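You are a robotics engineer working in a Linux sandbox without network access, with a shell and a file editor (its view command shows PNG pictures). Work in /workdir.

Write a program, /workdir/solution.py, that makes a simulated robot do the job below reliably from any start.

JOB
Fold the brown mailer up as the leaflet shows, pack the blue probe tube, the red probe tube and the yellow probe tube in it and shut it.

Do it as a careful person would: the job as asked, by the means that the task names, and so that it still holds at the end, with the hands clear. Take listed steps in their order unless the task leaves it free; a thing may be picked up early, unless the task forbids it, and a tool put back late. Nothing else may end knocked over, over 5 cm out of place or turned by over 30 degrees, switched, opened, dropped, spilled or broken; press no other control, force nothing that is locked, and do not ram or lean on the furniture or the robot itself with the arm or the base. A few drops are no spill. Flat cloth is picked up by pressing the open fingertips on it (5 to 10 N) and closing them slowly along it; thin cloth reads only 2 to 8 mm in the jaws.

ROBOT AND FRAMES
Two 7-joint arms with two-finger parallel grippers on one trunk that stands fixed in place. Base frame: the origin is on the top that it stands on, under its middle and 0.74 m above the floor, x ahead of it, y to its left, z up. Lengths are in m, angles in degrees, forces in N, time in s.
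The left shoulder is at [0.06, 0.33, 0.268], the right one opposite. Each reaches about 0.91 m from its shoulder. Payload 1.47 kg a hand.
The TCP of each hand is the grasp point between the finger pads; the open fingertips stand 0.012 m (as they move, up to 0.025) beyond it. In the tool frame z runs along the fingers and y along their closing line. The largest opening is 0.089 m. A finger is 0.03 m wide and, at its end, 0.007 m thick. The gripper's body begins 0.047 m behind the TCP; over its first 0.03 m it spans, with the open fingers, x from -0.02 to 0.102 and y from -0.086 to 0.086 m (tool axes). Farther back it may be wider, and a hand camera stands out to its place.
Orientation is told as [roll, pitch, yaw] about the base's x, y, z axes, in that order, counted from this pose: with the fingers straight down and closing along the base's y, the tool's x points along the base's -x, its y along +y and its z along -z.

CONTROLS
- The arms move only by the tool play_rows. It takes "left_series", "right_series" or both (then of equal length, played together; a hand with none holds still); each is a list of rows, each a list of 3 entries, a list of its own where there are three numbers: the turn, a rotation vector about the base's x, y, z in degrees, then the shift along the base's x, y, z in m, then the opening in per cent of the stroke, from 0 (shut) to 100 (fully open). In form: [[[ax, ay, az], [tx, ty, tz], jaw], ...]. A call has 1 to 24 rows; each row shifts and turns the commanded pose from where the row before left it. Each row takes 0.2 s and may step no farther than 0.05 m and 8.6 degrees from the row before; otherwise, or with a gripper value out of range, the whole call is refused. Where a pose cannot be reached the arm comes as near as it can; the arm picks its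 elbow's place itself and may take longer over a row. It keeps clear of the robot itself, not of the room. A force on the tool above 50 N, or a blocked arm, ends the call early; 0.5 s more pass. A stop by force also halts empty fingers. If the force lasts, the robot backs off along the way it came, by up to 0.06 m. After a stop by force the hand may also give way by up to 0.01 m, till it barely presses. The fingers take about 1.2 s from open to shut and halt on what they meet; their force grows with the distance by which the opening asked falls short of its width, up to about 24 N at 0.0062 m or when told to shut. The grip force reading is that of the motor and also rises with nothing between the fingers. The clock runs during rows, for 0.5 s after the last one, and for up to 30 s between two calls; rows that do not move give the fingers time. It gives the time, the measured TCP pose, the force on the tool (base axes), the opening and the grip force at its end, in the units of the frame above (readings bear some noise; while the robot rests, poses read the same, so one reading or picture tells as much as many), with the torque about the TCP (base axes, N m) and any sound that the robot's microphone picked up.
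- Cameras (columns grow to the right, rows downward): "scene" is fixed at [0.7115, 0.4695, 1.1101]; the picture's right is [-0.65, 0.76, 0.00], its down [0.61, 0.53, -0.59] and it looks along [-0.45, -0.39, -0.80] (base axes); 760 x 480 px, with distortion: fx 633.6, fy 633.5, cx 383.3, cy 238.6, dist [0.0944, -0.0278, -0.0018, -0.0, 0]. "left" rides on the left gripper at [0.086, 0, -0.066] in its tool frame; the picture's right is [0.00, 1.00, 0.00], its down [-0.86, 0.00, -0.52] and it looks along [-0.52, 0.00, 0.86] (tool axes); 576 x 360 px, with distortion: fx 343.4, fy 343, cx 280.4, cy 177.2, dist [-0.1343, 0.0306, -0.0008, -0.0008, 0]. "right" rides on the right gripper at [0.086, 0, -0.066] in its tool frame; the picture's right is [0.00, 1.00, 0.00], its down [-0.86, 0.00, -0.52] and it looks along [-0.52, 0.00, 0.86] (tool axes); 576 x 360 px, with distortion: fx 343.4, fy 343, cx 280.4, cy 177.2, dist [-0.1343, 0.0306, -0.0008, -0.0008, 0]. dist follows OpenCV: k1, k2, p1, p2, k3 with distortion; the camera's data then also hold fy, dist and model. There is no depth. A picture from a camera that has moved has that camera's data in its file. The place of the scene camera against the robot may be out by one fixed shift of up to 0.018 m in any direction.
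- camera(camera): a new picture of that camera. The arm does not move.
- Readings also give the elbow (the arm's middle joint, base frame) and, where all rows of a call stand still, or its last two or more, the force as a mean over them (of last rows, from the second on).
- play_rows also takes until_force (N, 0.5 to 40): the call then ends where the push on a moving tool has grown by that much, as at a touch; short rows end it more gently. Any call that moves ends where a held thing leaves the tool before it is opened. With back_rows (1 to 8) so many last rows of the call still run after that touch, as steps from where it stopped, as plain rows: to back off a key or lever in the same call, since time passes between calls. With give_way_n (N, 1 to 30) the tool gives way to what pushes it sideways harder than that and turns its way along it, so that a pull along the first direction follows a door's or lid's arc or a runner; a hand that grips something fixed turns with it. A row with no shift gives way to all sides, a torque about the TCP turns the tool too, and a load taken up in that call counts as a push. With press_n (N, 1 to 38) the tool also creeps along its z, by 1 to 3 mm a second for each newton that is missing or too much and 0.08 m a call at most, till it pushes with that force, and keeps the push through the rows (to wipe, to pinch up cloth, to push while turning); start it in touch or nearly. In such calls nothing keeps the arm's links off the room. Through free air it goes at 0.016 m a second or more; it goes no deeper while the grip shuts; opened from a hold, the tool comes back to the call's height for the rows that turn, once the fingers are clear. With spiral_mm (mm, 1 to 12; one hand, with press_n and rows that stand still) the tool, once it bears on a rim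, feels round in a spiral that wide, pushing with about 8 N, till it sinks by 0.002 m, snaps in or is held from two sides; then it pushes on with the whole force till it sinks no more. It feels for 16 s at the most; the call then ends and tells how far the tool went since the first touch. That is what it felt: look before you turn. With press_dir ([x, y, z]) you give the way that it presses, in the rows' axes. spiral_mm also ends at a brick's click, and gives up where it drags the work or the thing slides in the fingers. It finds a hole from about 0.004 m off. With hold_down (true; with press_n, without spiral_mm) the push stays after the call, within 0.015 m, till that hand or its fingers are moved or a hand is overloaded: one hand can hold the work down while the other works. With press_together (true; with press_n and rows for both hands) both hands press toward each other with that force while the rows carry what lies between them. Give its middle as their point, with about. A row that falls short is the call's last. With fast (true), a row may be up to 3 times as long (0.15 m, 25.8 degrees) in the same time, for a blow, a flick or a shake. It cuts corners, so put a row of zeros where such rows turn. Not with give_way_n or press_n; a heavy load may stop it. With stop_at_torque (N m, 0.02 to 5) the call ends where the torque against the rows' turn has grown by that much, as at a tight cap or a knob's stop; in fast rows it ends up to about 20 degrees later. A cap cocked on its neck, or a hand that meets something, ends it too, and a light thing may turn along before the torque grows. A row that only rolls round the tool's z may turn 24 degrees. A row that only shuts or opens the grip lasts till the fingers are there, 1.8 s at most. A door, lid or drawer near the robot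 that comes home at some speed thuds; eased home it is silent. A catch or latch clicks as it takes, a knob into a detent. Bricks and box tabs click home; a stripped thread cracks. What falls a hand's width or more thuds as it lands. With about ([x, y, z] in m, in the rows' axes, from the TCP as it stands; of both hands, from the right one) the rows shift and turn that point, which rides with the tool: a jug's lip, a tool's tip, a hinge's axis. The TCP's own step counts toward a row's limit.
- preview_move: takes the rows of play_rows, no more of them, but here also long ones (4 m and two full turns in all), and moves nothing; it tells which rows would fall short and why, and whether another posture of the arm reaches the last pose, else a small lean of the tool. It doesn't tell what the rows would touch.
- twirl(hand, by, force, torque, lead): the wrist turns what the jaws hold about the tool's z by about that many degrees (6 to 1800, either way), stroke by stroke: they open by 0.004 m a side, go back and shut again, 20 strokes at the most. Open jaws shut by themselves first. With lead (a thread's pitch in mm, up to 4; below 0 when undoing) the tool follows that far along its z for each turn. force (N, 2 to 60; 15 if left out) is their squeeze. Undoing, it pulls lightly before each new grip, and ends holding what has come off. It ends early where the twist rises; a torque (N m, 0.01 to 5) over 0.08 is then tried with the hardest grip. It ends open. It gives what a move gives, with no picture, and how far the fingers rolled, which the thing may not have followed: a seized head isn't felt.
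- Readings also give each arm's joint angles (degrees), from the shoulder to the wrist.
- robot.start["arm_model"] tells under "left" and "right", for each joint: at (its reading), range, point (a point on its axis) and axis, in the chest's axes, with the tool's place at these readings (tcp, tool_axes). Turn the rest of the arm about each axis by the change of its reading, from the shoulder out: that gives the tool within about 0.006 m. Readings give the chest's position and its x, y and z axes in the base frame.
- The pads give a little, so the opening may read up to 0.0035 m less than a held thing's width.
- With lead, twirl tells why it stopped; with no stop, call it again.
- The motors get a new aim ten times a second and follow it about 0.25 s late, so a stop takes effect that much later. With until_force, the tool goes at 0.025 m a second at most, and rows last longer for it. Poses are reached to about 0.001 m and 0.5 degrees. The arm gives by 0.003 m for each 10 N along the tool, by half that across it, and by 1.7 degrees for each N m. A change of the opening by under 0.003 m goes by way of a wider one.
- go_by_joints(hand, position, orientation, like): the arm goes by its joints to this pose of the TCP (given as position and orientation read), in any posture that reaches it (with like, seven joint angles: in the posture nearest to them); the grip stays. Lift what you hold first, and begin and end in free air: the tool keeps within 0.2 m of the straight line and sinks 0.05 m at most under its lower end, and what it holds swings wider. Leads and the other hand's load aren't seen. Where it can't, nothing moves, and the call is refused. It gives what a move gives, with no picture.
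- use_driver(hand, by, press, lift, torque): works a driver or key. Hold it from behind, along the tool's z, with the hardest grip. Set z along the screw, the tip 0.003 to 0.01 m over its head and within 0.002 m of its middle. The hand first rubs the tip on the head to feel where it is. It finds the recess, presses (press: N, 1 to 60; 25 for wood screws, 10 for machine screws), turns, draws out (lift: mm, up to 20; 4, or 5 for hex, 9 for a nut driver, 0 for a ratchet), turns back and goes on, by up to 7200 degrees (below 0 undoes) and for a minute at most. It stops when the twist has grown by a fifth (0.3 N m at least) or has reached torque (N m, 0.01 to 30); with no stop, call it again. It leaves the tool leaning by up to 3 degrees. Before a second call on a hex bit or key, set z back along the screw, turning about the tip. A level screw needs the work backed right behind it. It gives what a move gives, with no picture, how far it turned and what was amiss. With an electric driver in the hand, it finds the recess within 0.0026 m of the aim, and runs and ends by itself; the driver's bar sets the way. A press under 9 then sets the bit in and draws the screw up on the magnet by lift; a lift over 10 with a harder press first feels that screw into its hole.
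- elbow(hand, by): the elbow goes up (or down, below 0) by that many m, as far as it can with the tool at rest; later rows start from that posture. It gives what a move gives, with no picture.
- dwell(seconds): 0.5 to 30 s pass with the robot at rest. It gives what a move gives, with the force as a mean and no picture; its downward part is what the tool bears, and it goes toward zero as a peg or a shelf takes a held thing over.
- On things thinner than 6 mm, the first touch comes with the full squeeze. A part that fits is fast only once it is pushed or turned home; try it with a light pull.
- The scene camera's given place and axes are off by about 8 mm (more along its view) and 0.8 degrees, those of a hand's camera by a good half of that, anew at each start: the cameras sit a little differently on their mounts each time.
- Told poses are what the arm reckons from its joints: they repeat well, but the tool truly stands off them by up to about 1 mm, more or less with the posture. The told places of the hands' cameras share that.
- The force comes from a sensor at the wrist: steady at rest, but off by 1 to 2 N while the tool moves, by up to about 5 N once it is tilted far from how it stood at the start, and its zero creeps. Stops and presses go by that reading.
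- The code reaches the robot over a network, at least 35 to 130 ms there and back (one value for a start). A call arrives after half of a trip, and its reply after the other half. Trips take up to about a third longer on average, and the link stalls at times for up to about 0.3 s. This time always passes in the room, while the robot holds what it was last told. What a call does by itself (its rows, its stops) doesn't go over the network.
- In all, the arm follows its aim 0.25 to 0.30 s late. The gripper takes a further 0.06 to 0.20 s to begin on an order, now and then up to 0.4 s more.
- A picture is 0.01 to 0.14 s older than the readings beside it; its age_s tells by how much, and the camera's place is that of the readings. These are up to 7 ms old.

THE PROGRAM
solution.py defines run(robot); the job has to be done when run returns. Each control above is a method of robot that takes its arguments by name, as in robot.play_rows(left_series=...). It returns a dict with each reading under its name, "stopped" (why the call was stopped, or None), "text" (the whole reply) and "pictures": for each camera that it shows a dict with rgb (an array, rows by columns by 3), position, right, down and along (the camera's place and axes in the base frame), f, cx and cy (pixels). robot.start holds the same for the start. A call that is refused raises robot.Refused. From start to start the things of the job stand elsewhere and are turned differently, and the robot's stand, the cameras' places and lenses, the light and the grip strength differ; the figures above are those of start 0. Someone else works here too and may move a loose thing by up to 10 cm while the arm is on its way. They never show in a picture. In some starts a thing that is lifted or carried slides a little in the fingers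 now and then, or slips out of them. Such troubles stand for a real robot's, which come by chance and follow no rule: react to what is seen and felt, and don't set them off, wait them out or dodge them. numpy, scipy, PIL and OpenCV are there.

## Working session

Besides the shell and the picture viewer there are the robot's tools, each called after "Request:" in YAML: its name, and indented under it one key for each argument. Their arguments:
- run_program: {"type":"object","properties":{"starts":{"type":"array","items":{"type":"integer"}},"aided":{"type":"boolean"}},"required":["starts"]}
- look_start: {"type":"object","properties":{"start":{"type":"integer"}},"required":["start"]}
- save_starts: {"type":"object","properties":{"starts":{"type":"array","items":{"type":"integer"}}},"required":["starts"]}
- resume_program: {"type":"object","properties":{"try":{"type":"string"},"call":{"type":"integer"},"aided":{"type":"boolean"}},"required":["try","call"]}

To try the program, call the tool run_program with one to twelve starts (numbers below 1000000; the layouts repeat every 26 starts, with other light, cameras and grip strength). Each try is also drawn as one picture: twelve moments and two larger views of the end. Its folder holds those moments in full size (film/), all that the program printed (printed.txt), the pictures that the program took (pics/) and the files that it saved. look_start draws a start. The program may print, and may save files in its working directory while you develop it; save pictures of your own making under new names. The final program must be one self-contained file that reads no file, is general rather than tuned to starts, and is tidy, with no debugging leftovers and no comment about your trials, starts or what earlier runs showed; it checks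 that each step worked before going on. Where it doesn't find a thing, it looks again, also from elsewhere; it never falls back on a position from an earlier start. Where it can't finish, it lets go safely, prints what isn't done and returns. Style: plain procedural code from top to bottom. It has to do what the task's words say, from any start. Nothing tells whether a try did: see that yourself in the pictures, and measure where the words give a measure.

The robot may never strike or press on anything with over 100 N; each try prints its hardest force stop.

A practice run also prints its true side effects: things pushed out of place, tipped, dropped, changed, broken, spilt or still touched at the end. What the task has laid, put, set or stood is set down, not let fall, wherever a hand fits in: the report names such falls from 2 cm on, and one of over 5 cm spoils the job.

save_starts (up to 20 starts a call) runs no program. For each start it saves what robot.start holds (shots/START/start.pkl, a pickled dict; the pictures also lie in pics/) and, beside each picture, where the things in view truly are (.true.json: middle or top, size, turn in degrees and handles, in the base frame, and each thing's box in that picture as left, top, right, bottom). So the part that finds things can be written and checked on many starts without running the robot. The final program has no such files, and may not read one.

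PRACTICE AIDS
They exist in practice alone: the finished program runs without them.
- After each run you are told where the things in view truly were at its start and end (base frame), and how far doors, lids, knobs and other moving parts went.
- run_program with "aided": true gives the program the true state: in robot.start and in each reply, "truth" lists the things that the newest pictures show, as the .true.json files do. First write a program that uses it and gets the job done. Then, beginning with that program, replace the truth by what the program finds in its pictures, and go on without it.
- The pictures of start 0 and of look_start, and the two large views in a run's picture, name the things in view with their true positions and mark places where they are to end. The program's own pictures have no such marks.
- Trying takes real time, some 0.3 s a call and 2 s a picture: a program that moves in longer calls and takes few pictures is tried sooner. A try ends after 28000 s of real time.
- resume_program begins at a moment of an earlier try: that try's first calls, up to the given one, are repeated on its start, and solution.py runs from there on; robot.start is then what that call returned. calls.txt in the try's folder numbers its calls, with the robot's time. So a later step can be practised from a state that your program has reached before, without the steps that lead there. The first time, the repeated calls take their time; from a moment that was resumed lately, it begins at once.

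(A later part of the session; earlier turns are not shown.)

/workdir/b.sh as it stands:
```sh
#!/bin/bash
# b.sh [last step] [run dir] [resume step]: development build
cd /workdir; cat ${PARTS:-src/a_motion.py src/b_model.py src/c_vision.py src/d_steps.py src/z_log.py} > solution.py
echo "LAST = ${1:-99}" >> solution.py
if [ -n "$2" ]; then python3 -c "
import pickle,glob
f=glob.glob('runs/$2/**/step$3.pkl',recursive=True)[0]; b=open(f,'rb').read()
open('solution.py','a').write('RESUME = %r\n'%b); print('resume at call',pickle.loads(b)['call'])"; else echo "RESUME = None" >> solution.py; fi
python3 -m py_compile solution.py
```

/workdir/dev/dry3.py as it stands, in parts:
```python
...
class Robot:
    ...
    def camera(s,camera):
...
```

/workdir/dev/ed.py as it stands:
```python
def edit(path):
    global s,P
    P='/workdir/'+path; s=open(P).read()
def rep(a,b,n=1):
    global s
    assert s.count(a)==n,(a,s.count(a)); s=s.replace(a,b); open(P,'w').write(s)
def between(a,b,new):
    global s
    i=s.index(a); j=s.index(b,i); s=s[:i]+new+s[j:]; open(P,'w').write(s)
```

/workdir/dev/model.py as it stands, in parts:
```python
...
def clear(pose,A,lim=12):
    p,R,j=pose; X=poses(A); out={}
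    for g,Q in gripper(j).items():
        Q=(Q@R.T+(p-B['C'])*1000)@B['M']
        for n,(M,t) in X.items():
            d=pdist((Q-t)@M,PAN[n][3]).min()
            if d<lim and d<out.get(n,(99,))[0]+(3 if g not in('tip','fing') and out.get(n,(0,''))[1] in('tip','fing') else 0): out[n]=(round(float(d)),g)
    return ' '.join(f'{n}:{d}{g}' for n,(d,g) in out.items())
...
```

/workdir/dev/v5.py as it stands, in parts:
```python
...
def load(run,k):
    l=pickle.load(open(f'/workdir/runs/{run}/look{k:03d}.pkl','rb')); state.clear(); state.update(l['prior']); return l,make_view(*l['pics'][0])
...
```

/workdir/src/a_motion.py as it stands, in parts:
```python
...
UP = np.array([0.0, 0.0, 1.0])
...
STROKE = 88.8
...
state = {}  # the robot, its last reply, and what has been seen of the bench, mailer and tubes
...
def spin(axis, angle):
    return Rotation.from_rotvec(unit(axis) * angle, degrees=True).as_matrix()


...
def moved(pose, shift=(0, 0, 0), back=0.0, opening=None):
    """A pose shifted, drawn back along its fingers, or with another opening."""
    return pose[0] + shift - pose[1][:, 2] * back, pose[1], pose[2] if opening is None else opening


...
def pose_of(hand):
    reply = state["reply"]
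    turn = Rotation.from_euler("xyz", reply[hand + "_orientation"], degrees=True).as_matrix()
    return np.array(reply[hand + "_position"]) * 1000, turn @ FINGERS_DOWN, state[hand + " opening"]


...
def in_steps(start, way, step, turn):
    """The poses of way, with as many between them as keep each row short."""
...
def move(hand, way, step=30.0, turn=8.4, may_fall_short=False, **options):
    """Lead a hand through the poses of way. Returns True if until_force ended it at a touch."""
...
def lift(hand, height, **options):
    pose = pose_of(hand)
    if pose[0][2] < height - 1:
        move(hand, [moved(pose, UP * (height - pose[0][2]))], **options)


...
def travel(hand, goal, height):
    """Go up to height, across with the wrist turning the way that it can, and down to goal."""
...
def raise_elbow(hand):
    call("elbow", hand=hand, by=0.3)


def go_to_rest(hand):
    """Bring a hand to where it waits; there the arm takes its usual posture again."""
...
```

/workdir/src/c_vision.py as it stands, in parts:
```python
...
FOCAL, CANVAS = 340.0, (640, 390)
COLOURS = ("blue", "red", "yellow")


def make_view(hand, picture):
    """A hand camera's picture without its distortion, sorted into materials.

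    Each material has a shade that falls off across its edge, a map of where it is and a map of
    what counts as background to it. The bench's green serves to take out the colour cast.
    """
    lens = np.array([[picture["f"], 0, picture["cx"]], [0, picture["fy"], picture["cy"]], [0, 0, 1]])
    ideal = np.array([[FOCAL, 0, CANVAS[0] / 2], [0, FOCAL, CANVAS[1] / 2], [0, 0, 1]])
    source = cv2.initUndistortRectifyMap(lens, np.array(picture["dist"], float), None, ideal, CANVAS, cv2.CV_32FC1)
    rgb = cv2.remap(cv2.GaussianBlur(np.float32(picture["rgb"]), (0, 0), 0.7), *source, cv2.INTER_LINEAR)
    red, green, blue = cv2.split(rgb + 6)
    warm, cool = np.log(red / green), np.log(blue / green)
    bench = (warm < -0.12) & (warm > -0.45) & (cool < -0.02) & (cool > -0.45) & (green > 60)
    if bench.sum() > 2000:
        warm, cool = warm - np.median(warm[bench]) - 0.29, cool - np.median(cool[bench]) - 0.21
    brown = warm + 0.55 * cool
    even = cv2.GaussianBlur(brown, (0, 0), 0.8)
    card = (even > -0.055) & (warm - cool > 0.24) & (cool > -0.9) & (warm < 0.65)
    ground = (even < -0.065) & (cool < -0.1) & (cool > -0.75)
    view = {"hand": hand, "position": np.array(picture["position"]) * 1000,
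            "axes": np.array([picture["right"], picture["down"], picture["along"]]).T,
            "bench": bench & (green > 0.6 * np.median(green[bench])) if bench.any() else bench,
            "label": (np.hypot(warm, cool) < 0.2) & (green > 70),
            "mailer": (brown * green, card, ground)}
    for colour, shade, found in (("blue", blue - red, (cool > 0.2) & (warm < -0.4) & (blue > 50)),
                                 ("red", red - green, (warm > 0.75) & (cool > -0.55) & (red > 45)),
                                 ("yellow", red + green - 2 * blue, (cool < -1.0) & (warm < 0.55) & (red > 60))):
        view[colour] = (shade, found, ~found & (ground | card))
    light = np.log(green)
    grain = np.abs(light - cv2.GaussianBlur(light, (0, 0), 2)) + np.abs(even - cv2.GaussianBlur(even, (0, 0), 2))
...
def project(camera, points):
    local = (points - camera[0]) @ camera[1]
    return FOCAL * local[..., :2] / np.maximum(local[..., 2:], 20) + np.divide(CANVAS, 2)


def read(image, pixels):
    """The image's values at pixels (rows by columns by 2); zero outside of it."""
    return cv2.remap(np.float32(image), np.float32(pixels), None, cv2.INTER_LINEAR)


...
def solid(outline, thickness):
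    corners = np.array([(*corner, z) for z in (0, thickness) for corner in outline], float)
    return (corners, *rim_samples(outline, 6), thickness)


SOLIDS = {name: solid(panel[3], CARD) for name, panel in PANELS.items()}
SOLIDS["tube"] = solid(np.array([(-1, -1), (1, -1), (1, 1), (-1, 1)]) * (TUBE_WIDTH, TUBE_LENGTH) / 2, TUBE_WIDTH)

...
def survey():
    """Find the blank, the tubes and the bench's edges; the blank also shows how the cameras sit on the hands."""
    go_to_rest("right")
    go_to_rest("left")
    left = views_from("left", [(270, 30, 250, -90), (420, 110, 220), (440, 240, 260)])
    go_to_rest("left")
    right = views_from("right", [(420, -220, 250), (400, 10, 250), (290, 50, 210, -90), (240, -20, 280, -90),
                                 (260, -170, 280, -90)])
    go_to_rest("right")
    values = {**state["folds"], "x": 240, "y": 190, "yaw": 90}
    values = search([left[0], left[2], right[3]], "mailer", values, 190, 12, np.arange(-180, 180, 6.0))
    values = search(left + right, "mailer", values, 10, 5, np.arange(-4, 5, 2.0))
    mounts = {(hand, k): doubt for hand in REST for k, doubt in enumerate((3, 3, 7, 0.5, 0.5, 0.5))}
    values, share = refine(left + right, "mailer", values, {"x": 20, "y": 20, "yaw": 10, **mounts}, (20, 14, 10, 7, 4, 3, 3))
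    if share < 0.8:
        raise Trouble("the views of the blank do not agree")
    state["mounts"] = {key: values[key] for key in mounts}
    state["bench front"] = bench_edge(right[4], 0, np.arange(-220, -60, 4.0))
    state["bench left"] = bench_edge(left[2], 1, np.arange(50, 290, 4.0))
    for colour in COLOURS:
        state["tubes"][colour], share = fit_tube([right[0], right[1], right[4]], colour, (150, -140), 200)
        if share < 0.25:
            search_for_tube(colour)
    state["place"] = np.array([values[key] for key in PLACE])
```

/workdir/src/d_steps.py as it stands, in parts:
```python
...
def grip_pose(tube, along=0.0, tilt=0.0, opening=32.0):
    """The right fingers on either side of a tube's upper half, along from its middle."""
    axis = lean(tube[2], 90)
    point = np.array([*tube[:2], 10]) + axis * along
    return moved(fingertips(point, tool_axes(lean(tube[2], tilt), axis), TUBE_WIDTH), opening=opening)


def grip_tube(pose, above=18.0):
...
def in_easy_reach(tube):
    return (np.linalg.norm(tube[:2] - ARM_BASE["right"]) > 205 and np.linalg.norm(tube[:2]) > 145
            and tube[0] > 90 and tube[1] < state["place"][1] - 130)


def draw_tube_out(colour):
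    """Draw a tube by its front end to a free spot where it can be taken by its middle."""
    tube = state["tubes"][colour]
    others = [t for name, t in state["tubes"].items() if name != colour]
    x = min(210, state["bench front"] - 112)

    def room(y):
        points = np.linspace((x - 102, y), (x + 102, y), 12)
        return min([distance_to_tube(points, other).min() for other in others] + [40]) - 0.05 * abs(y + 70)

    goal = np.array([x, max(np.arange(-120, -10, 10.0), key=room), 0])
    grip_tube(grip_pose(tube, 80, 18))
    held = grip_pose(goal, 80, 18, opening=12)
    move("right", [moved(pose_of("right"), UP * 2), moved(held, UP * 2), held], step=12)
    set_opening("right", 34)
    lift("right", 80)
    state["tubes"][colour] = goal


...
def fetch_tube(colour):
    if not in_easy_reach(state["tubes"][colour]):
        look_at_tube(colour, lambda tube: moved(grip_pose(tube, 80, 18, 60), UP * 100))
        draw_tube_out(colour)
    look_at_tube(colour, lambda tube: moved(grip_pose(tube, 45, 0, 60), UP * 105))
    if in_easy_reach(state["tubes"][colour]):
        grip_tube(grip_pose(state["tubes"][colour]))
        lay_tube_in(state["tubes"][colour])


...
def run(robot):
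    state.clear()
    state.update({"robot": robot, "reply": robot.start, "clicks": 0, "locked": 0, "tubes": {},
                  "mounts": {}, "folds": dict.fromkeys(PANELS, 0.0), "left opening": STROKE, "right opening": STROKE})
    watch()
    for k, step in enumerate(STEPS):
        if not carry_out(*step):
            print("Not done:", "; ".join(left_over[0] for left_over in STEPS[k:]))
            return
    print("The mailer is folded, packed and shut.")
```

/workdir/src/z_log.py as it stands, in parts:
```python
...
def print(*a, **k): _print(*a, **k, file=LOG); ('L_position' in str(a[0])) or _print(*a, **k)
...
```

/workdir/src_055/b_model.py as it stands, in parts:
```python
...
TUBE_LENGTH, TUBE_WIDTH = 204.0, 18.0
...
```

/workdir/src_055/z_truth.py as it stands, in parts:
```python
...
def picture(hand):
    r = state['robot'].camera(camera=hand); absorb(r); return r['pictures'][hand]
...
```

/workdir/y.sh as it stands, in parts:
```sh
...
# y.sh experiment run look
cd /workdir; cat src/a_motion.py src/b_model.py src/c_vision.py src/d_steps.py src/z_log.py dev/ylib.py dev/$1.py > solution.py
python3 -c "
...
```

View /workdir/v/a.jpg

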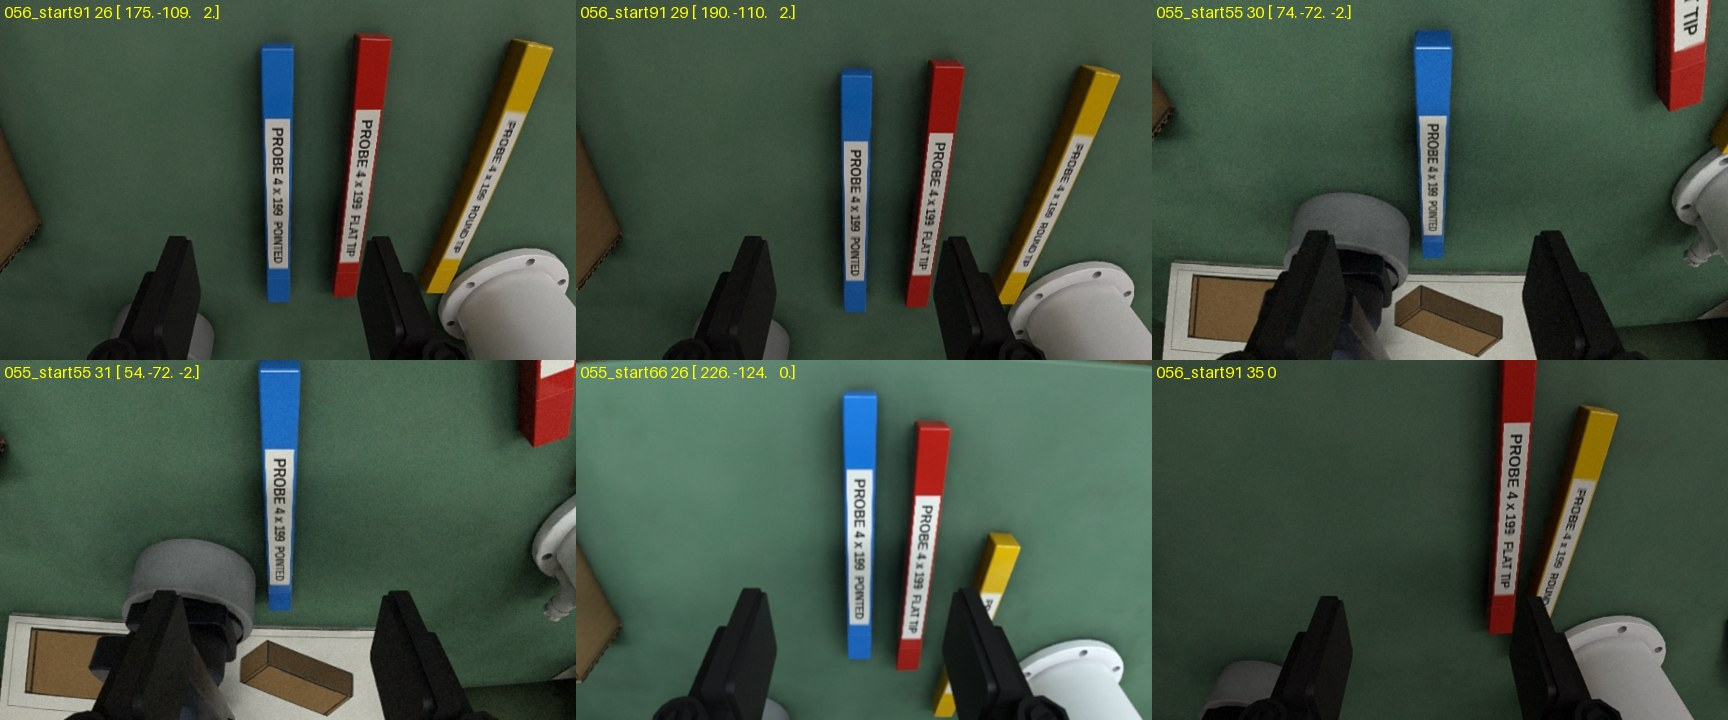

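```bash
cd /workdir; cp src/c_vision.py /tmp/c_old.py; python3 - <<'E'
import sys; sys.path.insert(0,'dev')
from ed import *
edit('src/c_vision.py')
rep('''def make_view(hand, picture):''','''def without_cast(hand, camera, warm, cool, green):
    """Take the camera's colour cast out of a picture's hues, going by the green of the bench in it."""
    x, y = np.meshgrid(np.arange(60, 290, 4.0), np.arange(-440, 400, 4.0))
    pixels = project(camera, np.dstack([x, y, 0 * x]))
    hues = np.dstack([read(warm, pixels), read(cool, pixels)])[read(green, pixels) > 50] - BENCH_HUE
    known = hand in state["casts"]
    cast = state["casts"].get(hand, np.zeros(2))
    greenish = (np.abs((hues - cast) @ (1, 1)) < 0.17) & (np.abs((hues - cast) @ (1, -1)) < (0.25 if known else 0.7))
    if greenish.sum() > 200:
        cast = state["casts"][hand] = np.median(hues[greenish], 0)
    return warm - cast[0], cool - cast[1]


def make_view(hand, picture):''')
rep('''COLOURS = ("blue", "red", "yellow")
''','''COLOURS = ("blue", "red", "yellow")
BENCH_HUE = (-0.29, -0.21)  # log(red / green) and log(blue / green), called warm and cool below
''')
rep('''    what counts as background to it. The bench's green serves to take out the colour cast.
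''','''    what counts as background to it.
''')
between('''    warm, cool = np.log(red / green)''','''    brown = warm''','''    camera = np.array(picture["position"]) * 1000, np.array([picture["right"], picture["down"], picture["along"]]).T
    warm, cool = without_cast(hand, camera, np.log(red / green), np.log(blue / green), green)
    bench = (np.abs(warm - BENCH_HUE[0]) < 0.16) & (np.abs(cool - BENCH_HUE[1]) < 0.2) & (green > 50)
''')
rep('''    view = {"hand": hand, "position": np.array(picture["position"]) * 1000,
            "axes": np.array([picture["right"], picture["down"], picture["along"]]).T,
''','''    view = {"hand": hand, "position": camera[0], "axes": camera[1],
''')
rep('''SOLIDS["tube"] = solid(np.array([(-1, -1), (1, -1), (1, 1), (-1, 1)]) * (TUBE_WIDTH, TUBE_LENGTH) / 2, TUBE_WIDTH)''',
'''# A tube's ends get many points, since they alone tell its place along its length.
SOLIDS["tube"] = solid([(end * k * TUBE_WIDTH, end * TUBE_LENGTH / 2) for end in (1, -1) for k in np.linspace(-0.5, 0.5, 13)],
                       TUBE_WIDTH)''')
rep('''    go_to_rest("right")
    go_to_rest("left")
    left = views_from''','''    state["casts"] = {}
    go_to_rest("right")
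    go_to_rest("left")
    left = views_from''')
E
cat > dev/v6.py <<'E'
# re-fit stored looks with the old and the new vision, also under added colour casts
import sys,glob,pickle,copy,numpy as np
from multiprocessing import Pool
def env(c):
    G={}; exec(open('/workdir/src/a_motion.py').read()+open('/workdir/src/b_model.py').read()+open(c).read(),G); return G
O,N=env('/tmp/c_old.py'),env('/workdir/src/c_vision.py')
def tint(p,t):
    return {**p,'rgb':np.uint8(np.clip(p['rgb']*np.array([np.exp(t),1,np.exp(-t)]),0,255))}
def job(a):
    run,t=a; out=[]; casts={}
    looks=[pickle.load(open(f,'rb')) for f in sorted(glob.glob(f'/workdir/runs/{run}/look*.pkl'))]
    N['state'].clear(); N['state']['casts']=casts
    for l in looks[:8]: N['make_view'](l['pics'][0][0],tint(l['pics'][0][1],t))
    for k,l in enumerate(looks,1):
        by=l['by']
        if 'look_at_tube' in by and 'search_for_tube' not in by:
            hand,p=l['pics'][0]; pr=l['prior']
            if not pr['tubes']: continue
            pos=np.array(p['position'])*1000
            col=max(pr['tubes'],key=lambda c:pr['tubes'][c][1]); r=[]
            for G,tt in ((O,0),(N,t)):
                G['state'].clear(); G['state'].update(copy.deepcopy(pr)); G['state']['casts']=casts
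                r.append(G['fit_tube']([G['make_view'](hand,tint(p,tt))],col,pr['tubes'][col],128))
            out.append((run,k,col,pr['tubes'][col],r[0],r[1],l['true']['tubes'].get(col)))
    return out
if __name__=='__main__':
    runs=[d.split('/')[-1] for d in sorted(glob.glob('/workdir/runs/05[256]_start*'))]
    t=float(sys.argv[1]); n=0; sh=[]
    with Pool(4) as P:
        for out in P.map(job,[(r,t) for r in runs]):
            for run,k,col,prior,o,w,true in out:
                n+=1; sh.append((o[1],w[1]))
                if np.abs(o[0]-w[0]).max()>2 or w[1]<0.45: print(run,k,col,'prior',prior.round(),'old',o[0].round(),'%.2f'%o[1],'new',w[0].round(),'%.2f'%w[1],true)
    print(n,np.percentile(sh,[0,5,50],axis=0).round(2).tolist())
E
nproc; time python3 dev/v6.py 0; python3 dev/v6.py 0.2;  python3 dev/v6.py -0.2
```

```text
2
055_start55 30 blue prior [ 74. -72.  -2.] old [ 54. -72.  -2.] 0.45 new [ 74. -73.  -1.] 0.70 None
055_start55 39 yellow prior [ 204. -264.    6.] old [ 210. -264.    6.] 0.71 new [ 204. -265.    6.] 0.70 None
056_start81 32 yellow prior [ 204. -263.    6.] old [ 211. -264.    6.] 0.70 new [ 205. -264.    6.] 0.66 None
056_start91 26 blue prior [ 175. -109.    2.] old [ 190. -110.    2.] 0.51 new [ 176. -111.    2.] 0.69 None
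138 [[0.45, 0.58], [0.53, 0.63], [0.82, 0.86]]
055_start55 30 blue prior [ 74. -72.  -2.] old [ 54. -72.  -2.] 0.45 new [ 74. -73.  -1.] 0.69 None
055_start55 39 yellow prior [ 204. -264.    6.] old [ 210. -264.    6.] 0.71 new [ 204. -265.    6.] 0.70 None
056_start81 32 yellow prior [ 204. -263.    6.] old [ 211. -264.    6.] 0.70 new [ 205. -264.    6.] 0.67 None
056_start91 26 blue prior [ 175. -109.    2.] old [ 190. -110.    2.] 0.51 new [ 176. -111.    2.] 0.70 None
138 [[0.45, 0.58], [0.53, 0.63], [0.82, 0.85]]
055_start55 30 blue prior [ 74. -72.  -2.] old [ 54. -72.  -2.] 0.45 new [ 74. -73.  -1.] 0.69 None
055_start55 31 blue prior [ 54. -72.  -2.] old [ 74. -73.  -1.] 0.66 new [ 72. -73.  -2.] 0.75 None
055_start55 39 yellow prior [ 204. -264.    6.] old [ 210. -264.    6.] 0.71 new [ 204. -265.    6.] 0.66 None
056_start81 32 yellow prior [ 204. -263.    6.] old [ 211. -264.    6.] 0.70 new [ 205. -264.    6.] 0.68 None
056_start91 26 blue prior [ 175. -109.    2.] old [ 190. -110.    2.] 0.51 new [ 176. -111.    2.] 0.70 None
056_start91 35 red prior [ 183. -164.    3.] old [ 219. -215.    4.] 0.57 new [ 210. -216.    4.] 0.55 None
138 [[0.45, 0.55], [0.53, 0.64], [0.82, 0.84]]
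real	0m28.952s
user	0m50.437s
sys	0m3.263s
```

```bash
cd /workdir; python3 - <<'E'
import json,glob,numpy as np
rows=[]
for d in sorted(glob.glob('shots/*'),key=lambda d:int(d.split('/')[-1])):
    seen={}
    for f in glob.glob(d+'/**/*.true.json',recursive=True):
        j=json.load(open(f)); j=j if isinstance(j,list) else j.get('things',j)
        for t in j:
            if 'tube' in t['name']: seen[t['name']]=t
    for n,t in seen.items():
        c=np.array(t['centre'][:2])*1000; a=np.radians((t['yaw']+90)%180-90); e=c+80*np.array([np.cos(a),np.sin(a)])
        rows.append((round(np.linalg.norm(e-(60,-330))),d,n.split()[0],c.round().tolist(),round(np.degrees(a))))
for r in sorted(rows)[:10]: print(r)
E
cat dev/ylib.py | head -30; cat y.sh
```

```text
(146, 'shots/19', 'yellow', [56.0, -205.0], 0)
(148, 'shots/21', 'yellow', [46.0, -198.0], 0)
(171, 'shots/11', 'yellow', [135.0, -239.0], -11)
(173, 'shots/24', 'yellow', [113.0, -221.0], 1)
(177, 'shots/17', 'yellow', [133.0, -226.0], -9)
(178, 'shots/1', 'yellow', [109.0, -205.0], -2)
(179, 'shots/10', 'red', [91.0, -179.0], -7)
(183, 'shots/12', 'yellow', [84.0, -177.0], -2)
(183, 'shots/20', 'yellow', [141.0, -239.0], -3)
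(184, 'shots/16', 'yellow', [136.0, -213.0], -12)

LAST = 99; RESUME = None
def yinit(robot, **op):
    d = pickle.loads(PRIOR); state.clear(); state.update(d['prior']); TRUE.update(d['true'])
    state.update({"robot": Counting(robot), "reply": robot.start}); SHOWN.update(state['folds']); XS.update(TRUE['folds'])
    if 'shapes' not in state: watch(state.pop('watched')); state['locked'] = len(state['locked'])
    for h, o in op.items(): state[h + ' opening'] = o
XS = {}
def xs(tag='', cams=('left',), hand='left'):
    for c in cams: absorb(state['robot'].camera(camera=c))
    r = state['reply']; d = []
    for k, v in TRUE['folds'].items():
        if abs(v - XS.get(k, 0)) > 0.6: XS[k] = v; d.append(f'{short(k)}={v:.1f}')
    o, M = box_frame(); e = TRUE['place'] - state['place']; e[2] = wrap(e[2])
    say(tag, *d, 'F', ints(np.array(r[hand + '_contact_force']) @ M), 'o %.1f' % opening_of(hand), 'tcp', *np.round((pose_of(hand)[0] - o) @ M, 1), '|', ints(np.r_[(np.r_[e[:2], 0] @ M)[:2], e[2]]))
def trace(cams=('left',)):
    global call
    inner = call
    def call(control, **a):
        r = inner(control, **a)
        if TRACE: xs(traceback.extract_stack()[-3].name[:9], cams)
        return r
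TRACE = []
#!/bin/bash
# y.sh experiment run look
cd /workdir; cat src/a_motion.py src/b_model.py src/c_vision.py src/d_steps.py src/z_log.py dev/ylib.py dev/$1.py > solution.py
python3 -c "
import pickle
d=pickle.load(open('runs/$2/look%03d.pkl'%$3,'rb')); d.pop('pics'); print('camera call',d.get('call'))
open('solution.py','a').write('\nPRIOR = %r\n'%pickle.dumps(d))"
python3 -m py_compile solution.py
```

```bash
cd /workdir; cat > dev/v7.py <<'E'
import sys; sys.path.insert(0,'/workdir/dev')
from v6 import *
def job(a):
    run,t=a; out=[]
    looks=[pickle.load(open(f,'rb')) for f in sorted(glob.glob(f'/workdir/runs/{run}/look*.pkl'))]
    it=iter(looks); S=N['state']; S.clear(); S.update(folds=dict.fromkeys(N['PANELS'],0.0),tubes={},mounts={},attempt=0)
    N['go_to_rest']=lambda h:None; N['travel']=lambda *a:None
    def tv(h):
        hand,p=next(it)['pics'][0]; return N['make_view'](hand,tint(p,t))
    N['take_view']=tv
    try: N['survey']()
    except Exception as e: return f'{run} {t} survey fails {e!r}'
    ref=looks[8]['prior']; casts=S['casts']
    s=f"{run} {t:+.1f} {S['place'].round()} {S['bench front']} {S['bench left']}"
    if 'place' not in ref: return s+str({k:v.round().tolist() for k,v in S['tubes'].items()})
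    s+=f" d {(S['place']-ref['place']).round(1)} {S['bench front']-ref['bench front']} {S['bench left']-ref['bench left']} tubes {max(np.abs(S['tubes'][c]-ref['tubes'][c]).max() for c in S['tubes']):.1f}"
    if not DEEP: return s
    for k,l in list(enumerate(looks,1))[8:]:
        if 'look_at_tube' in l['by']: continue
        hand,p=l['pics'][0]; r=[]
        for G,tt in ((O,0),(N,t)):
            G['state'].clear(); G['state'].update(copy.deepcopy(l['prior'])); G['state']['casts']=casts
            r.append(G['fit_mailer'](G['make_view'](hand,tint(p,tt)),'look_along_lid' in l['by']))
        d={n:round(r[1][0][n]-r[0][0][n],1) for n in ['x','y','yaw',*N['PANELS']]}
        d={n:x for n,x in d.items() if abs(x)>(1.5 if n in('x','y','yaw') else 4)}
        if d or r[1][1]<r[0][1]-0.1: s+=f'\n   L{k} {d} {r[0][1]:.2f} {r[1][1]:.2f}'
    return s
DEEP=len(sys.argv)>1
if __name__=='__main__':
    jobs=[('055_start68',0.12),('052_start45',-0.17),('056_start91',0.2),('056_start74',-0.2)] if DEEP else [(d.split('/')[-1],t) for d,t in zip(sorted(glob.glob('/workdir/runs/056_start*')),[0.2,-0.2,0,0.2,-0.2,0.2,-0.2,0.15,-0.2,0.2,-0.2,0.2])]
    with Pool(2) as P:
        for s in P.imap(job,jobs): print(s,flush=True)
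E
(python3 dev/v7.py > /tmp/v7a.txt 2>&1; python3 dev/v7.py deep > /tmp/v7b.txt 2>&1) &
cat src/a_motion.py src/b_model.py src/c_vision.py src/d_steps.py > solution.py; cat >> solution.py <<'E'

def rows_to(hand, way):
    start = pose_of(hand); poses = in_steps(start, way, 200, 25)
    return [[Rotation.from_matrix(b[1] @ a[1].T).as_rotvec(degrees=True).tolist(), ((b[0] - a[0]) / 1000).tolist(), 100 * b[2] / STROKE] for a, b in zip([start] + poses, poses)]
def run(robot):
    state.update({"robot": robot, "reply": robot.start, "clicks": 0, "left opening": STROKE, "right opening": STROKE})
    go_to_rest("left"); go_to_rest("right")
    shown = 0
    for tube in ((46, -198, 0), (40, -215, 0), (60, -230, 0)):
        tube = np.array(tube, float)
        travel("right", moved(grip_pose(tube, 80, 18, 60), UP * 100), 125)
        for e in (0, 1):
            if e: raise_elbow("right")
            out = []
            for along, tilt, roll in ((80, 18, 0), (90, 18, 0), (90, 25, 0), (90, 32, 0), (90, 10, 0), (80, 18, 8), (90, 22, 8), (90, 22, 15)):
                p = grip_pose(tube, along, tilt); tip = p[0] + p[1][:, 2] * 25
                R = spin((1, 0, 0), -roll); p = (tip + R @ (p[0] - tip), R @ p[1], p[2])
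                t = robot.preview_move(right_series=rows_to("right", [moved(p, UP * 18), p]))["text"]
                m = re.findall(r"short by ([\d.]+)", t)
                if m and shown < 1: print(t[:600]); shown += 1
                out.append(f"{along}/{tilt}/{roll}:{max(m) if m else 'ok'}")
            print(tube, e, np.round(state["reply"]["right_elbow"], 2), *out)
        go_to_rest("right")
E
```

```text
(no output)
```

Request:
run_program:
  starts: [73]
  aided: true

```text
start 73: the program ran to its end; ended at 35 s after 62 calls; force stops 0; side effects: none; picture: runs/057_start73/film.png
truly, at the start (base frame, m): brown mailer middle [0.2, 0.184, 0.002], turned 74.0 degrees; blue probe tube middle [0.13, -0.103, 0.009], turned -176.0 degrees; brown mailer inside top [0.196, 0.185, 0.003], turned 74.0 degrees; red probe tube middle [0.035, -0.153, 0.009], turned -179.0 degrees; yellow probe tube middle [0.046, -0.198, 0.009], turned -180.0 degrees; brown mailer right front ear middle [0.312, 0.294, 0.002], turned to -0.0 degrees (shut 90.0, open 0.0); brown mailer front wall middle [0.275, 0.162, 0.002], turned to 0.0 degrees (shut 90.0, open 0.0); brown mailer right outer wall middle [0.241, 0.327, 0.002], turned to -0.0 degrees (shut 90.0, open 0.0); brown mailer right wall top middle [0.25, 0.358, 0.002], turned to 0.0 degrees (shut 90.0, open 0.0); brown mailer right inner wall middle [0.259, 0.389, 0.002], turned to 0.0 degrees (shut 90.0, open 0.0); brown mailer left front ear middle [0.236, 0.03, 0.002], turned to -0.0 degrees (shut 90.0, open 0.0); brown mailer right back ear middle [0.164, 0.337, 0.002], turned to 0.0 degrees (shut 90.0, open 0.0); brown mailer back wall middle [0.124, 0.205, 0.002], turned to -0.0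 degrees (shut 90.0, open 0.0); brown mailer left inner wall middle [0.141, -0.022, 0.002], turned to 0.0 degrees (shut 90.0, open 0.0); brown mailer left wall top middle [0.15, 0.009, 0.002], turned to -0.0 degrees (shut 90.0, open 0.0); brown mailer left outer wall middle [0.159, 0.04, 0.002], turned to -0.0 degrees (shut 90.0, open 0.0)
truly, at the end (base frame, m): brown mailer middle [0.2, 0.184, 0.002], turned 74.0 degrees; blue probe tube middle [0.13, -0.103, 0.009], turned -176.0 degrees; brown mailer inside top [0.196, 0.185, 0.003], turned 74.0 degrees; red probe tube middle [0.035, -0.153, 0.009], turned -179.0 degrees; yellow probe tube middle [0.046, -0.198, 0.009], turned -180.0 degrees; brown mailer right front ear middle [0.312, 0.294, 0.002], turned to -0.0 degrees (shut 90.0, open 0.0); brown mailer left front ear middle [0.236, 0.03, 0.002], turned to -0.0 degrees (shut 90.0, open 0.0); brown mailer front wall middle [0.275, 0.162, 0.002], turned to 0.0 degrees (shut 90.0, open 0.0); brown mailer left inner wall middle [0.141, -0.022, 0.002], turned to 0.0 degrees (shut 90.0, open 0.0); brown mailer left wall top middle [0.15, 0.009, 0.002], turned to -0.0 degrees (shut 90.0, open 0.0); brown mailer right outer wall middle [0.241, 0.327, 0.002], turned to -0.0 degrees (shut 90.0, open 0.0); brown mailer right wall top middle [0.25, 0.358, 0.002], turned to 0.0 degrees (shut 90.0, open 0.0); brown mailer left outer wall middle [0.159, 0.04, 0.002], turned to -0.0 degrees (shut 90.0, open 0.0); brown mailer right inner wall middle [0.259, 0.389, 0.002], turned to 0.0 degrees (shut 90.0, open 0.0)
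truly, parts that move: brown mailer right front ear turns from 90 (shut) to 0 (open) degrees: -0 at the start, -0 to -0 on the way, -0 at the end; brown mailer front wall turns from 90 (shut) to 0 (open) degrees: 0 at the start, 0 to 0 on the way, 0 at the end; brown mailer right outer wall turns from 90 (shut) to 0 (open) degrees: -0 at the start, -0 to -0 on the way, -0 at the end; brown mailer right wall top turns from 90 (shut) to 0 (open) degrees: 0 at the start, 0 to 0 on the way, 0 at the end; brown mailer right inner wall turns from 90 (shut) to 0 (open) degrees: 0 at the start, 0 to 0 on the way, 0 at the end; brown mailer left front ear turns from 90 (shut) to 0 (open) degrees: -0 at the start, -0 to -0 on the way, -0 at the end; brown mailer right back ear turns from 90 (shut) to 0 (open) degrees: 0 at the start, 0 to 0 on the way, 0 at the end; brown mailer back wall turns from 90 (shut) to 0 (open) degrees: -0 at the start, -0 to -0 on the way, -0 at the end
[  46. -198.    0.] 0 [-0.13 -0.44  0.47] 80/18/0:ok 90/18/0:ok 90/25/0:ok 90/32/0:ok 90/10/0:ok 80/18/8:ok 90/22/8:ok 90/22/15:ok
[  46. -198.    0.] 1 [-0.13 -0.44  0.47] 80/18/0:ok 90/18/0:ok 90/25/0:ok 90/32/0:ok 90/10/0:ok 80/18/8:ok 90/22/8:ok 90/22/15:ok
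right hand would fall short: row 2 (row 2: joint 2, 4 at its end (1 is at the shoulder); short by 0.018 m and 0.0 degrees; another posture of the arm reaches the last pose)
[  40. -215.    0.] 0 [-0.15 -0.44  0.45] 80/18/0:ok 90/18/0:ok 90/25/0:ok 90/32/0:ok 90/10/0:0.018 80/18/8:ok 90/22/8:ok 90/22/15:ok
[  40. -215.    0.] 1 [-0.15 -0.44  0.45] 80/18/0:ok 90/18/0:ok 90/25/0:ok 90/32/0:ok 90/10/0:0.018 80/18/8:ok 90/22/8:ok 90/22/15:ok
[  60. -230.    0.] 0 [-0.14 -0.42  0.46] 80/18/0:ok 90/18/0:ok 90/25/0:ok 90/32/0:ok 90/10/0:0.009 80/18/8:ok 90/22/8:ok 90/22/15:ok
[  60. -230.    0.] 1 [-0.14 -0.42  0.47] 80/18/0:ok 90/18/0:ok 90/25/0:ok 90/32/0:ok 90/10/0:0.012 80/18/8:ok 90/22/8:ok 90/22/15:ok
```

```bash
cd /workdir; cat /tmp/v7a.txt /tmp/v7b.txt; python3 - <<'E'
import sys; sys.path.insert(0,'dev')
from ed import *
edit('src/d_steps.py')
rep('''    if not in_easy_reach(state["tubes"][colour]):
        look_at_tube''','''    if not in_easy_reach(state["tubes"][colour]):
        # Only from its usual posture does the arm get close to its own base.
        go_to_rest("right")
        look_at_tube''')
edit('src/z_log.py')
rep('''"mounts": {}, "folds"''','''"mounts": {}, "casts": {}, "folds"''')
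E
./b.sh 8 056_start73 7
```

```text
056_start57 +0.2 [270. 134.  90.] 348.0 418.0 d [-0.  -0.1  0. ] 0.0 0.0 tubes 0.5
056_start70 -0.2 [222. 152.  91.] 398.0 468.0 d [-129.9    0.     0. ] 2.0 0.0 tubes 0.2
056_start72 +0.0 [166. 147.  99.] 298.0 468.0{'blue': [139.0, -108.0, -1.0], 'red': [96.0, -170.0, -2.0], 'yellow': [139.0, -239.0, -3.0]}
056_start73 +0.2 [200. 184.  74.] 300.0 470.0 d [-51.9  -0.    0. ] 0.0 0.0 tubes 0.2
056_start74 -0.2 [163. 161.  91.] 348.0 468.0 d [-130.    0.    0.] 0.0 0.0 tubes 1.6
056_start75 +0.2 [270. 193.  91.] 398.0 468.0 d [-66.5  -0.   -0. ] 2.0 0.0 tubes 0.0
056_start76 -0.2 [181. 149. 100.] 348.0 468.0 d [-1.286e+02  1.000e-01 -0.000e+00] 0.0 0.0 tubes 0.1
056_start77 +0.1 [286. 177.  66.] 398.0 468.0 d [-85.5  -0.1  -0. ] 0.0 0.0 tubes 0.1
056_start80 -0.2 [230. 278.  73.] 398.0 518.0 d [-130.   -0.   -0.] 2.0 0.0 tubes 0.1
056_start81 +0.2 [235. 158.  95.] 348.0 420.0 d [-47.3  -0.   -0. ] 0.0 2.0 tubes 0.5
056_start91 -0.2 [213. 135.  61.] 348.0 468.0 d [-93.4   0.    0. ] 0.0 0.0 tubes 0.1
056_start94 +0.2 [233. 162.  85.] 348.0 468.0 d [-57.9  -0.   -0. ] 0.0 0.0 tubes 0.1
055_start68 +0.1 [232. 163.  85.] 348.0 468.0 d [-55.   0.  -0.] 0.0 0.0 tubes 0.1
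multiprocessing.pool.RemoteTraceback: 
"""
Traceback (most recent call last):
  File "/workdir/dev/v7.py", line 23, in job
    r.append(G['fit_mailer'](G['make_view'](hand,tint(p,tt)),'look_along_lid' in l['by']))
             ~~~~~~~~~~~~~~~^^^^^^^^^^^^^^^^^^^^^^^^^^^^^^^^^^^^^^^^^^^^^^^^^^^^^^^^^^^^^
  File "<string>", line 578, in fit_mailer
KeyError: 'shapes'
"""

The above exception was the direct cause of the following exception:

Traceback (most recent call last):
  File "/workdir/dev/v7.py", line 32, in <module>
    for s in P.imap(job,jobs): print(s,flush=True)
             ~~~~~~^^^^^^^^^^
KeyError: 'shapes'
resume at call 194
```

```bash
cd /workdir; sed -i "s/'052_start45',-0.17/'055_start61',-0.17/" dev/v7.py; (python3 dev/v7.py deep > /tmp/v7b.txt 2>&1 &) ; echo started
```

```text
started
```

Request:
resume_program:
  try: "056_start73"
  call: 194

```text
start 73: the program ran to its end; ended at 671 s after 146 calls; force stops 0; side effects: none; picture: runs/058_start73/film.png
truly, at the start (base frame, m): brown mailer middle [0.2, 0.184, 0.002], turned 74.0 degrees; blue probe tube middle [0.13, -0.103, 0.009], turned -176.0 degrees; brown mailer inside top [0.196, 0.185, 0.003], turned 74.0 degrees; red probe tube middle [0.035, -0.153, 0.009], turned -179.0 degrees; yellow probe tube middle [0.046, -0.198, 0.009], turned -180.0 degrees; brown mailer right front ear middle [0.312, 0.294, 0.002], turned to -0.0 degrees (shut 90.0, open 0.0); brown mailer front wall middle [0.275, 0.162, 0.002], turned to 0.0 degrees (shut 90.0, open 0.0); brown mailer right outer wall middle [0.241, 0.327, 0.002], turned to -0.0 degrees (shut 90.0, open 0.0); brown mailer right wall top middle [0.25, 0.358, 0.002], turned to 0.0 degrees (shut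 90.0, open 0.0); brown mailer right inner wall middle [0.259, 0.389, 0.002], turned to 0.0 degrees (shut 90.0, open 0.0); brown mailer left front ear middle [0.236, 0.03, 0.002], turned to -0.0 degrees (shut 90.0, open 0.0); brown mailer right back ear middle [0.164, 0.337, 0.002], turned to 0.0 degrees (shut 90.0, open 0.0); brown mailer back wall middle [0.124, 0.205, 0.002], turned to -0.0 degrees (shut 90.0, open 0.0); brown mailer left inner wall middle [0.141, -0.022, 0.002], turned to 0.0 degrees (shut 90.0, open 0.0); brown mailer left wall top middle [0.15, 0.009, 0.002], turned to -0.0 degrees (shut 90.0, open 0.0); brown mailer left outer wall middle [0.159, 0.04, 0.002], turned to -0.0 degrees (shut 90.0, open 0.0)
truly, at the end (base frame, m): brown mailer middle [0.238, 0.141, 0.002], turned 2.0 degrees; blue probe tube middle [0.236, 0.177, 0.012], turned -178.0 degrees; red probe tube middle [0.239, 0.159, 0.012], turned -178.0 degrees; yellow probe tube middle [0.046, -0.198, 0.009], turned -180.0 degrees; brown mailer right lid wing middle [0.345, 0.189, 0.11], turned to 87.8 degrees (shut 90.0, open 0.0); brown mailer tuck flap middle [0.235, 0.217, 0.179], turned to 0.8 degrees (shut 90.0, open 0.0); brown mailer right wall top middle [0.354, 0.146, 0.061], turned to 82.1 degrees (shut 90.0, open 0.0); brown mailer right back ear middle [0.353, 0.178, 0.032], turned to 89.4 degrees (shut 90.0, open 0.0); brown mailer right outer wall middle [0.357, 0.146, 0.031], turned to 89.6 degrees (shut 90.0, open 0.0); brown mailer right front ear middle [0.355, 0.118, 0.03], turned to 89.4 degrees (shut 90.0, open 0.0); brown mailer lid middle [0.235, 0.206, 0.107], turned to -1.3 degrees (shut 90.0, open 0.0); brown mailer back wall middle [0.236, 0.194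, 0.031], turned to 82.4 degrees (shut 90.0, open 0.0); brown mailer front wall middle [0.24, 0.092, 0.031], turned to 89.5 degrees (shut 90.0, open 0.0); brown mailer left lid wing middle [0.129, 0.18, 0.11], turned to 91.5 degrees (shut 90.0, open 0.0)
truly, parts that move: brown mailer right front ear turns from 90 (shut) to 0 (open) degrees: -0 at the start, -10 to 160.4 on the way, 89.4 at the end; brown mailer front wall turns from 90 (shut) to 0 (open) degrees: 0 at the start, 0 to 139.7 on the way, 89.5 at the end; brown mailer right outer wall turns from 90 (shut) to 0 (open) degrees: -0 at the start, -0.2 to 90.4 on the way, 89.6 at the end; brown mailer right wall top turns from 90 (shut) to 0 (open) degrees: 0 at the start, 0 to 83.5 on the way, 82.1 at the end; brown mailer right inner wall turns from 90 (shut) to 0 (open) degrees: 0 at the start, 0 to 110.2 on the way, 97.1 at the end; brown mailer left front ear turns from 90 (shut) to 0 (open) degrees: -0 at the start, -10 to 138.9 on the way, 89.4 at the end; brown mailer right back ear turns from 90 (shut) to 0 (open) degrees: 0 at the start, -13 to 151.1 on the way, 89.4 at the end; brown mailer back wall turns from 90 (shut) to 0 (open) degrees: -0 at the start, -0.8 to 142.2 on the way, 82.4 at the end
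While packing the tubes: the right hand came down on something beside the tube.
While packing the tubes: the right hand could not reach its goal.
While packing the tubes: the right hand could not reach its goal.
While packing the tubes: the right hand could not reach its goal.
While packing the tubes: the right hand could not reach its goal.
NOT DONE packing the tubes
```

```bash
cd /workdir; cat /tmp/v7b.txt; grep -m2 "out of reach" runs/058_start73/log.txt | cut -c1-400; cat src/a_motion.py src/b_model.py src/c_vision.py src/d_steps.py > solution.py; cat >> solution.py <<'E'

def run(robot):
    state.update({"robot": robot, "reply": robot.start, "clicks": 0, "left opening": STROKE, "right opening": STROKE})
    go_to_rest("left"); go_to_rest("right")
    shown = 0
    for tube, cands in (((46, -198, 0), ((80, 18, 0), (90, 18, 0), (90, 25, 0), (80, 18, 8), (90, 22, 8), (90, 10, 0))), ((50, -228, 0), ((90, 18, 0), (90, 25, 0), (90, 22, 8), (90, 22, 15)))):
        tube = np.array(tube, float)
        for along, tilt, roll in cands:
            travel("right", moved(grip_pose(tube, 80, 18, 60), UP * 100), 125)
            p = grip_pose(tube, along, tilt); tip = p[0] + p[1][:, 2] * 25
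            R = spin((1, 0, 0), -roll); p = (tip + R @ (p[0] - tip), R @ p[1], p[2])
            if tube[1] < -200: p = moved(p, UP * 18)
            try:
                travel("right", moved(p, UP * 18), 0); move("right", [p], step=5, until_force=4); res = "ok"
            except Trouble as t:
                res = [l for l in state["reply"]["text"].split("\n") if "reach" in l][0][55:330]
            print(tube, along, tilt, roll, np.round(pose_of("right")[0] - p[0]), np.round(state["reply"]["right_joint angles"]), res)
            lift("right", 140, may_fall_short=True)
        go_to_rest("right")
E
```

```text
055_start68 +0.1 [232. 163.  85.] 348.0 468.0 d [-55.   0.  -0.] 0.0 0.0 tubes 0.1
055_start61 -0.2 [222. 215. 100.] 348.0 468.0 d [-59.8  -0.    0. ] 0.0 0.0 tubes 0.1
056_start91 +0.2 [213. 135.  61.] 348.0 468.0 d [-93.3  -0.    0. ] 0.0 0.0 tubes 0.2
   L46 {} 0.72 0.61
056_start74 -0.2 [163. 161.  91.] 348.0 468.0 d [-130.    0.    0.] 0.0 0.0 tubes 1.6
L_position: [0.5094, 0.2193, 0.33]; L_contact_force: [0.2, 0.0, -0.2]; R_position: [0.1328, -0.1988, 0.0456]; R_contact_force: [0.6, -0.2, -0.4]; R hand out of reach, approached as far as the arm can: row 3 (row 3: the arm would meet the robot's body; short by 0
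L_position: [0.5101, 0.2202, 0.3302]; L_contact_force: [0.1, 0.2, -0.2]; R_position: [0.1325, -0.1982, 0.0429]; R_contact_force: [0.8, -0.4, -0.7]; R hand out of reach, approached as far as the arm can: row 3 (row 3: the arm would meet the robot's body; short by 0
```

Request:
run_program:
  starts: [73]
  aided: true

```text
start 73: the program ran to its end; ended at 78 s after 46 calls; force stops 0; side effects: none; picture: runs/059_start73/film.png
truly, at the start (base frame, m): brown mailer middle [0.2, 0.184, 0.002], turned 74.0 degrees; blue probe tube middle [0.13, -0.103, 0.009], turned -176.0 degrees; brown mailer inside top [0.196, 0.185, 0.003], turned 74.0 degrees; red probe tube middle [0.035, -0.153, 0.009], turned -179.0 degrees; yellow probe tube middle [0.046, -0.198, 0.009], turned -180.0 degrees; brown mailer right front ear middle [0.312, 0.294, 0.002], turned to -0.0 degrees (shut 90.0, open 0.0); brown mailer front wall middle [0.275, 0.162, 0.002], turned to 0.0 degrees (shut 90.0, open 0.0); brown mailer right outer wall middle [0.241, 0.327, 0.002], turned to -0.0 degrees (shut 90.0, open 0.0); brown mailer right wall top middle [0.25, 0.358, 0.002], turned to 0.0 degrees (shut 90.0, open 0.0); brown mailer right inner wall middle [0.259, 0.389, 0.002], turned to 0.0 degrees (shut 90.0, open 0.0); brown mailer left front ear middle [0.236, 0.03, 0.002], turned to -0.0 degrees (shut 90.0, open 0.0); brown mailer right back ear middle [0.164, 0.337, 0.002], turned to 0.0 degrees (shut 90.0, open 0.0); brown mailer back wall middle [0.124, 0.205, 0.002], turned to -0.0 degrees (shut 90.0, open 0.0); brown mailer left inner wall middle [0.141, -0.022, 0.002], turned to 0.0 degrees (shut 90.0, open 0.0); brown mailer left wall top middle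 [0.15, 0.009, 0.002], turned to -0.0 degrees (shut 90.0, open 0.0); brown mailer left outer wall middle [0.159, 0.04, 0.002], turned to -0.0 degrees (shut 90.0, open 0.0)
truly, at the end (base frame, m): brown mailer middle [0.2, 0.184, 0.002], turned 74.0 degrees; blue probe tube middle [0.13, -0.103, 0.009], turned -176.0 degrees; brown mailer inside top [0.196, 0.185, 0.003], turned 74.0 degrees; red probe tube middle [0.035, -0.153, 0.009], turned -179.0 degrees; yellow probe tube middle [0.046, -0.198, 0.009], turned -180.0 degrees; brown mailer right front ear middle [0.312, 0.294, 0.002], turned to -0.0 degrees (shut 90.0, open 0.0); brown mailer left front ear middle [0.236, 0.03, 0.002], turned to -0.0 degrees (shut 90.0, open 0.0); brown mailer front wall middle [0.275, 0.162, 0.002], turned to 0.0 degrees (shut 90.0, open 0.0); brown mailer left inner wall middle [0.141, -0.022, 0.002], turned to 0.0 degrees (shut 90.0, open 0.0); brown mailer left wall top middle [0.15, 0.009, 0.002], turned to -0.0 degrees (shut 90.0, open 0.0); brown mailer right outer wall middle [0.241, 0.327, 0.002], turned to -0.0 degrees (shut 90.0, open 0.0); brown mailer right wall top middle [0.25, 0.358, 0.002], turned to 0.0 degrees (shut 90.0, open 0.0); brown mailer left outer wall middle [0.159, 0.04, 0.002], turned to -0.0 degrees (shut 90.0, open 0.0); brown mailer right inner wall middle [0.259, 0.389, 0.002], turned to 0.0 degrees (shut 90.0, open 0.0)
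truly, parts that move: brown mailer right front ear turns from 90 (shut) to 0 (open) degrees: -0 at the start, -0 to -0 on the way, -0 at the end; brown mailer front wall turns from 90 (shut) to 0 (open) degrees: 0 at the start, 0 to 0 on the way, 0 at the end; brown mailer right outer wall turns from 90 (shut) to 0 (open) degrees: -0 at the start, -0 to -0 on the way, -0 at the end; brown mailer right wall top turns from 90 (shut) to 0 (open) degrees: 0 at the start, 0 to 0 on the way, 0 at the end; brown mailer right inner wall turns from 90 (shut) to 0 (open) degrees: 0 at the start, 0 to 0 on the way, 0 at the end; brown mailer left front ear turns from 90 (shut) to 0 (open) degrees: -0 at the start, -0 to -0 on the way, -0 at the end; brown mailer right back ear turns from 90 (shut) to 0 (open) degrees: 0 at the start, 0 to 0 on the way, 0 at the end; brown mailer back wall turns from 90 (shut) to 0 (open) degrees: -0 at the start, -0 to -0 on the way, -0 at the end
[  46. -198.    0.] 80 18 0 [-0.  0.  9.] [ 36. -36.  15. 181.  28.  51.  26.] an: row 3 (row 3: the arm would meet the robot's body; short by 0.005 m and 0.0 degrees)
[  46. -198.    0.] 90 18 0 [0. 0. 0.] [ 34. -30.  14. 180.  28.  47.  23.] ok
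[  46. -198.    0.] 90 25 0 [ 0. -0. -0.] [ 30. -21.  11. 174.  26.  49.  18.] ok
[  46. -198.    0.] 80 18 8 [ 1.  0. -0.] [ 32. -27.  25. 176.  27.  49.  33.] ok
[  46. -198.    0.] 90 22 8 [-0.  0. -0.] [ 29. -20.  21. 173.  23.  50.  30.] ok
[  46. -198.    0.] 90 10 0 [-0.  0. -0.] [ 92. -84. -83. 180. -73.  84.  92.] ok
[  50. -228.    0.] 90 18 0 [-0.  0.  5.] [ 18. -46.  24. 181.  30.  62.  14.] an: row 4 (row 4: the arm would meet the robot's body; short by 0.004 m and 0.0 degrees)
[  50. -228.    0.] 90 25 0 [-1.  0. -0.] [ 14. -32.  22. 176.  27.  60.  11.] ok
[  50. -228.    0.] 90 22 8 [-1. -0. -1.] [ 13. -32.  32. 174.  27.  60.  20.] ok
[  50. -228.    0.] 90 22 15 [-0. -0. -0.] [ 12. -27.  38. 171.  23.  61.  28.] ok
```

```bash
cd /workdir; python3 - <<'E'
import sys; sys.path.insert(0,'dev')
from ed import *
edit('src/d_steps.py')
rep('''        # Only from its usual posture does the arm get close to its own base.
        go_to_rest("right")
''','')
rep('''    grip_tube(grip_pose(tube, 80, 18))
    held = grip_pose(goal, 80, 18, opening=12)''','''    grip_tube(grip_pose(tube, 90, 25))
    held = grip_pose(goal, 90, 25, opening=12)''')
rep('''ARM_BASE["right"]) > 205''','''ARM_BASE["right"]) > 215''')
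E
./b.sh 8 056_start73 7
```

```text
resume at call 194
```

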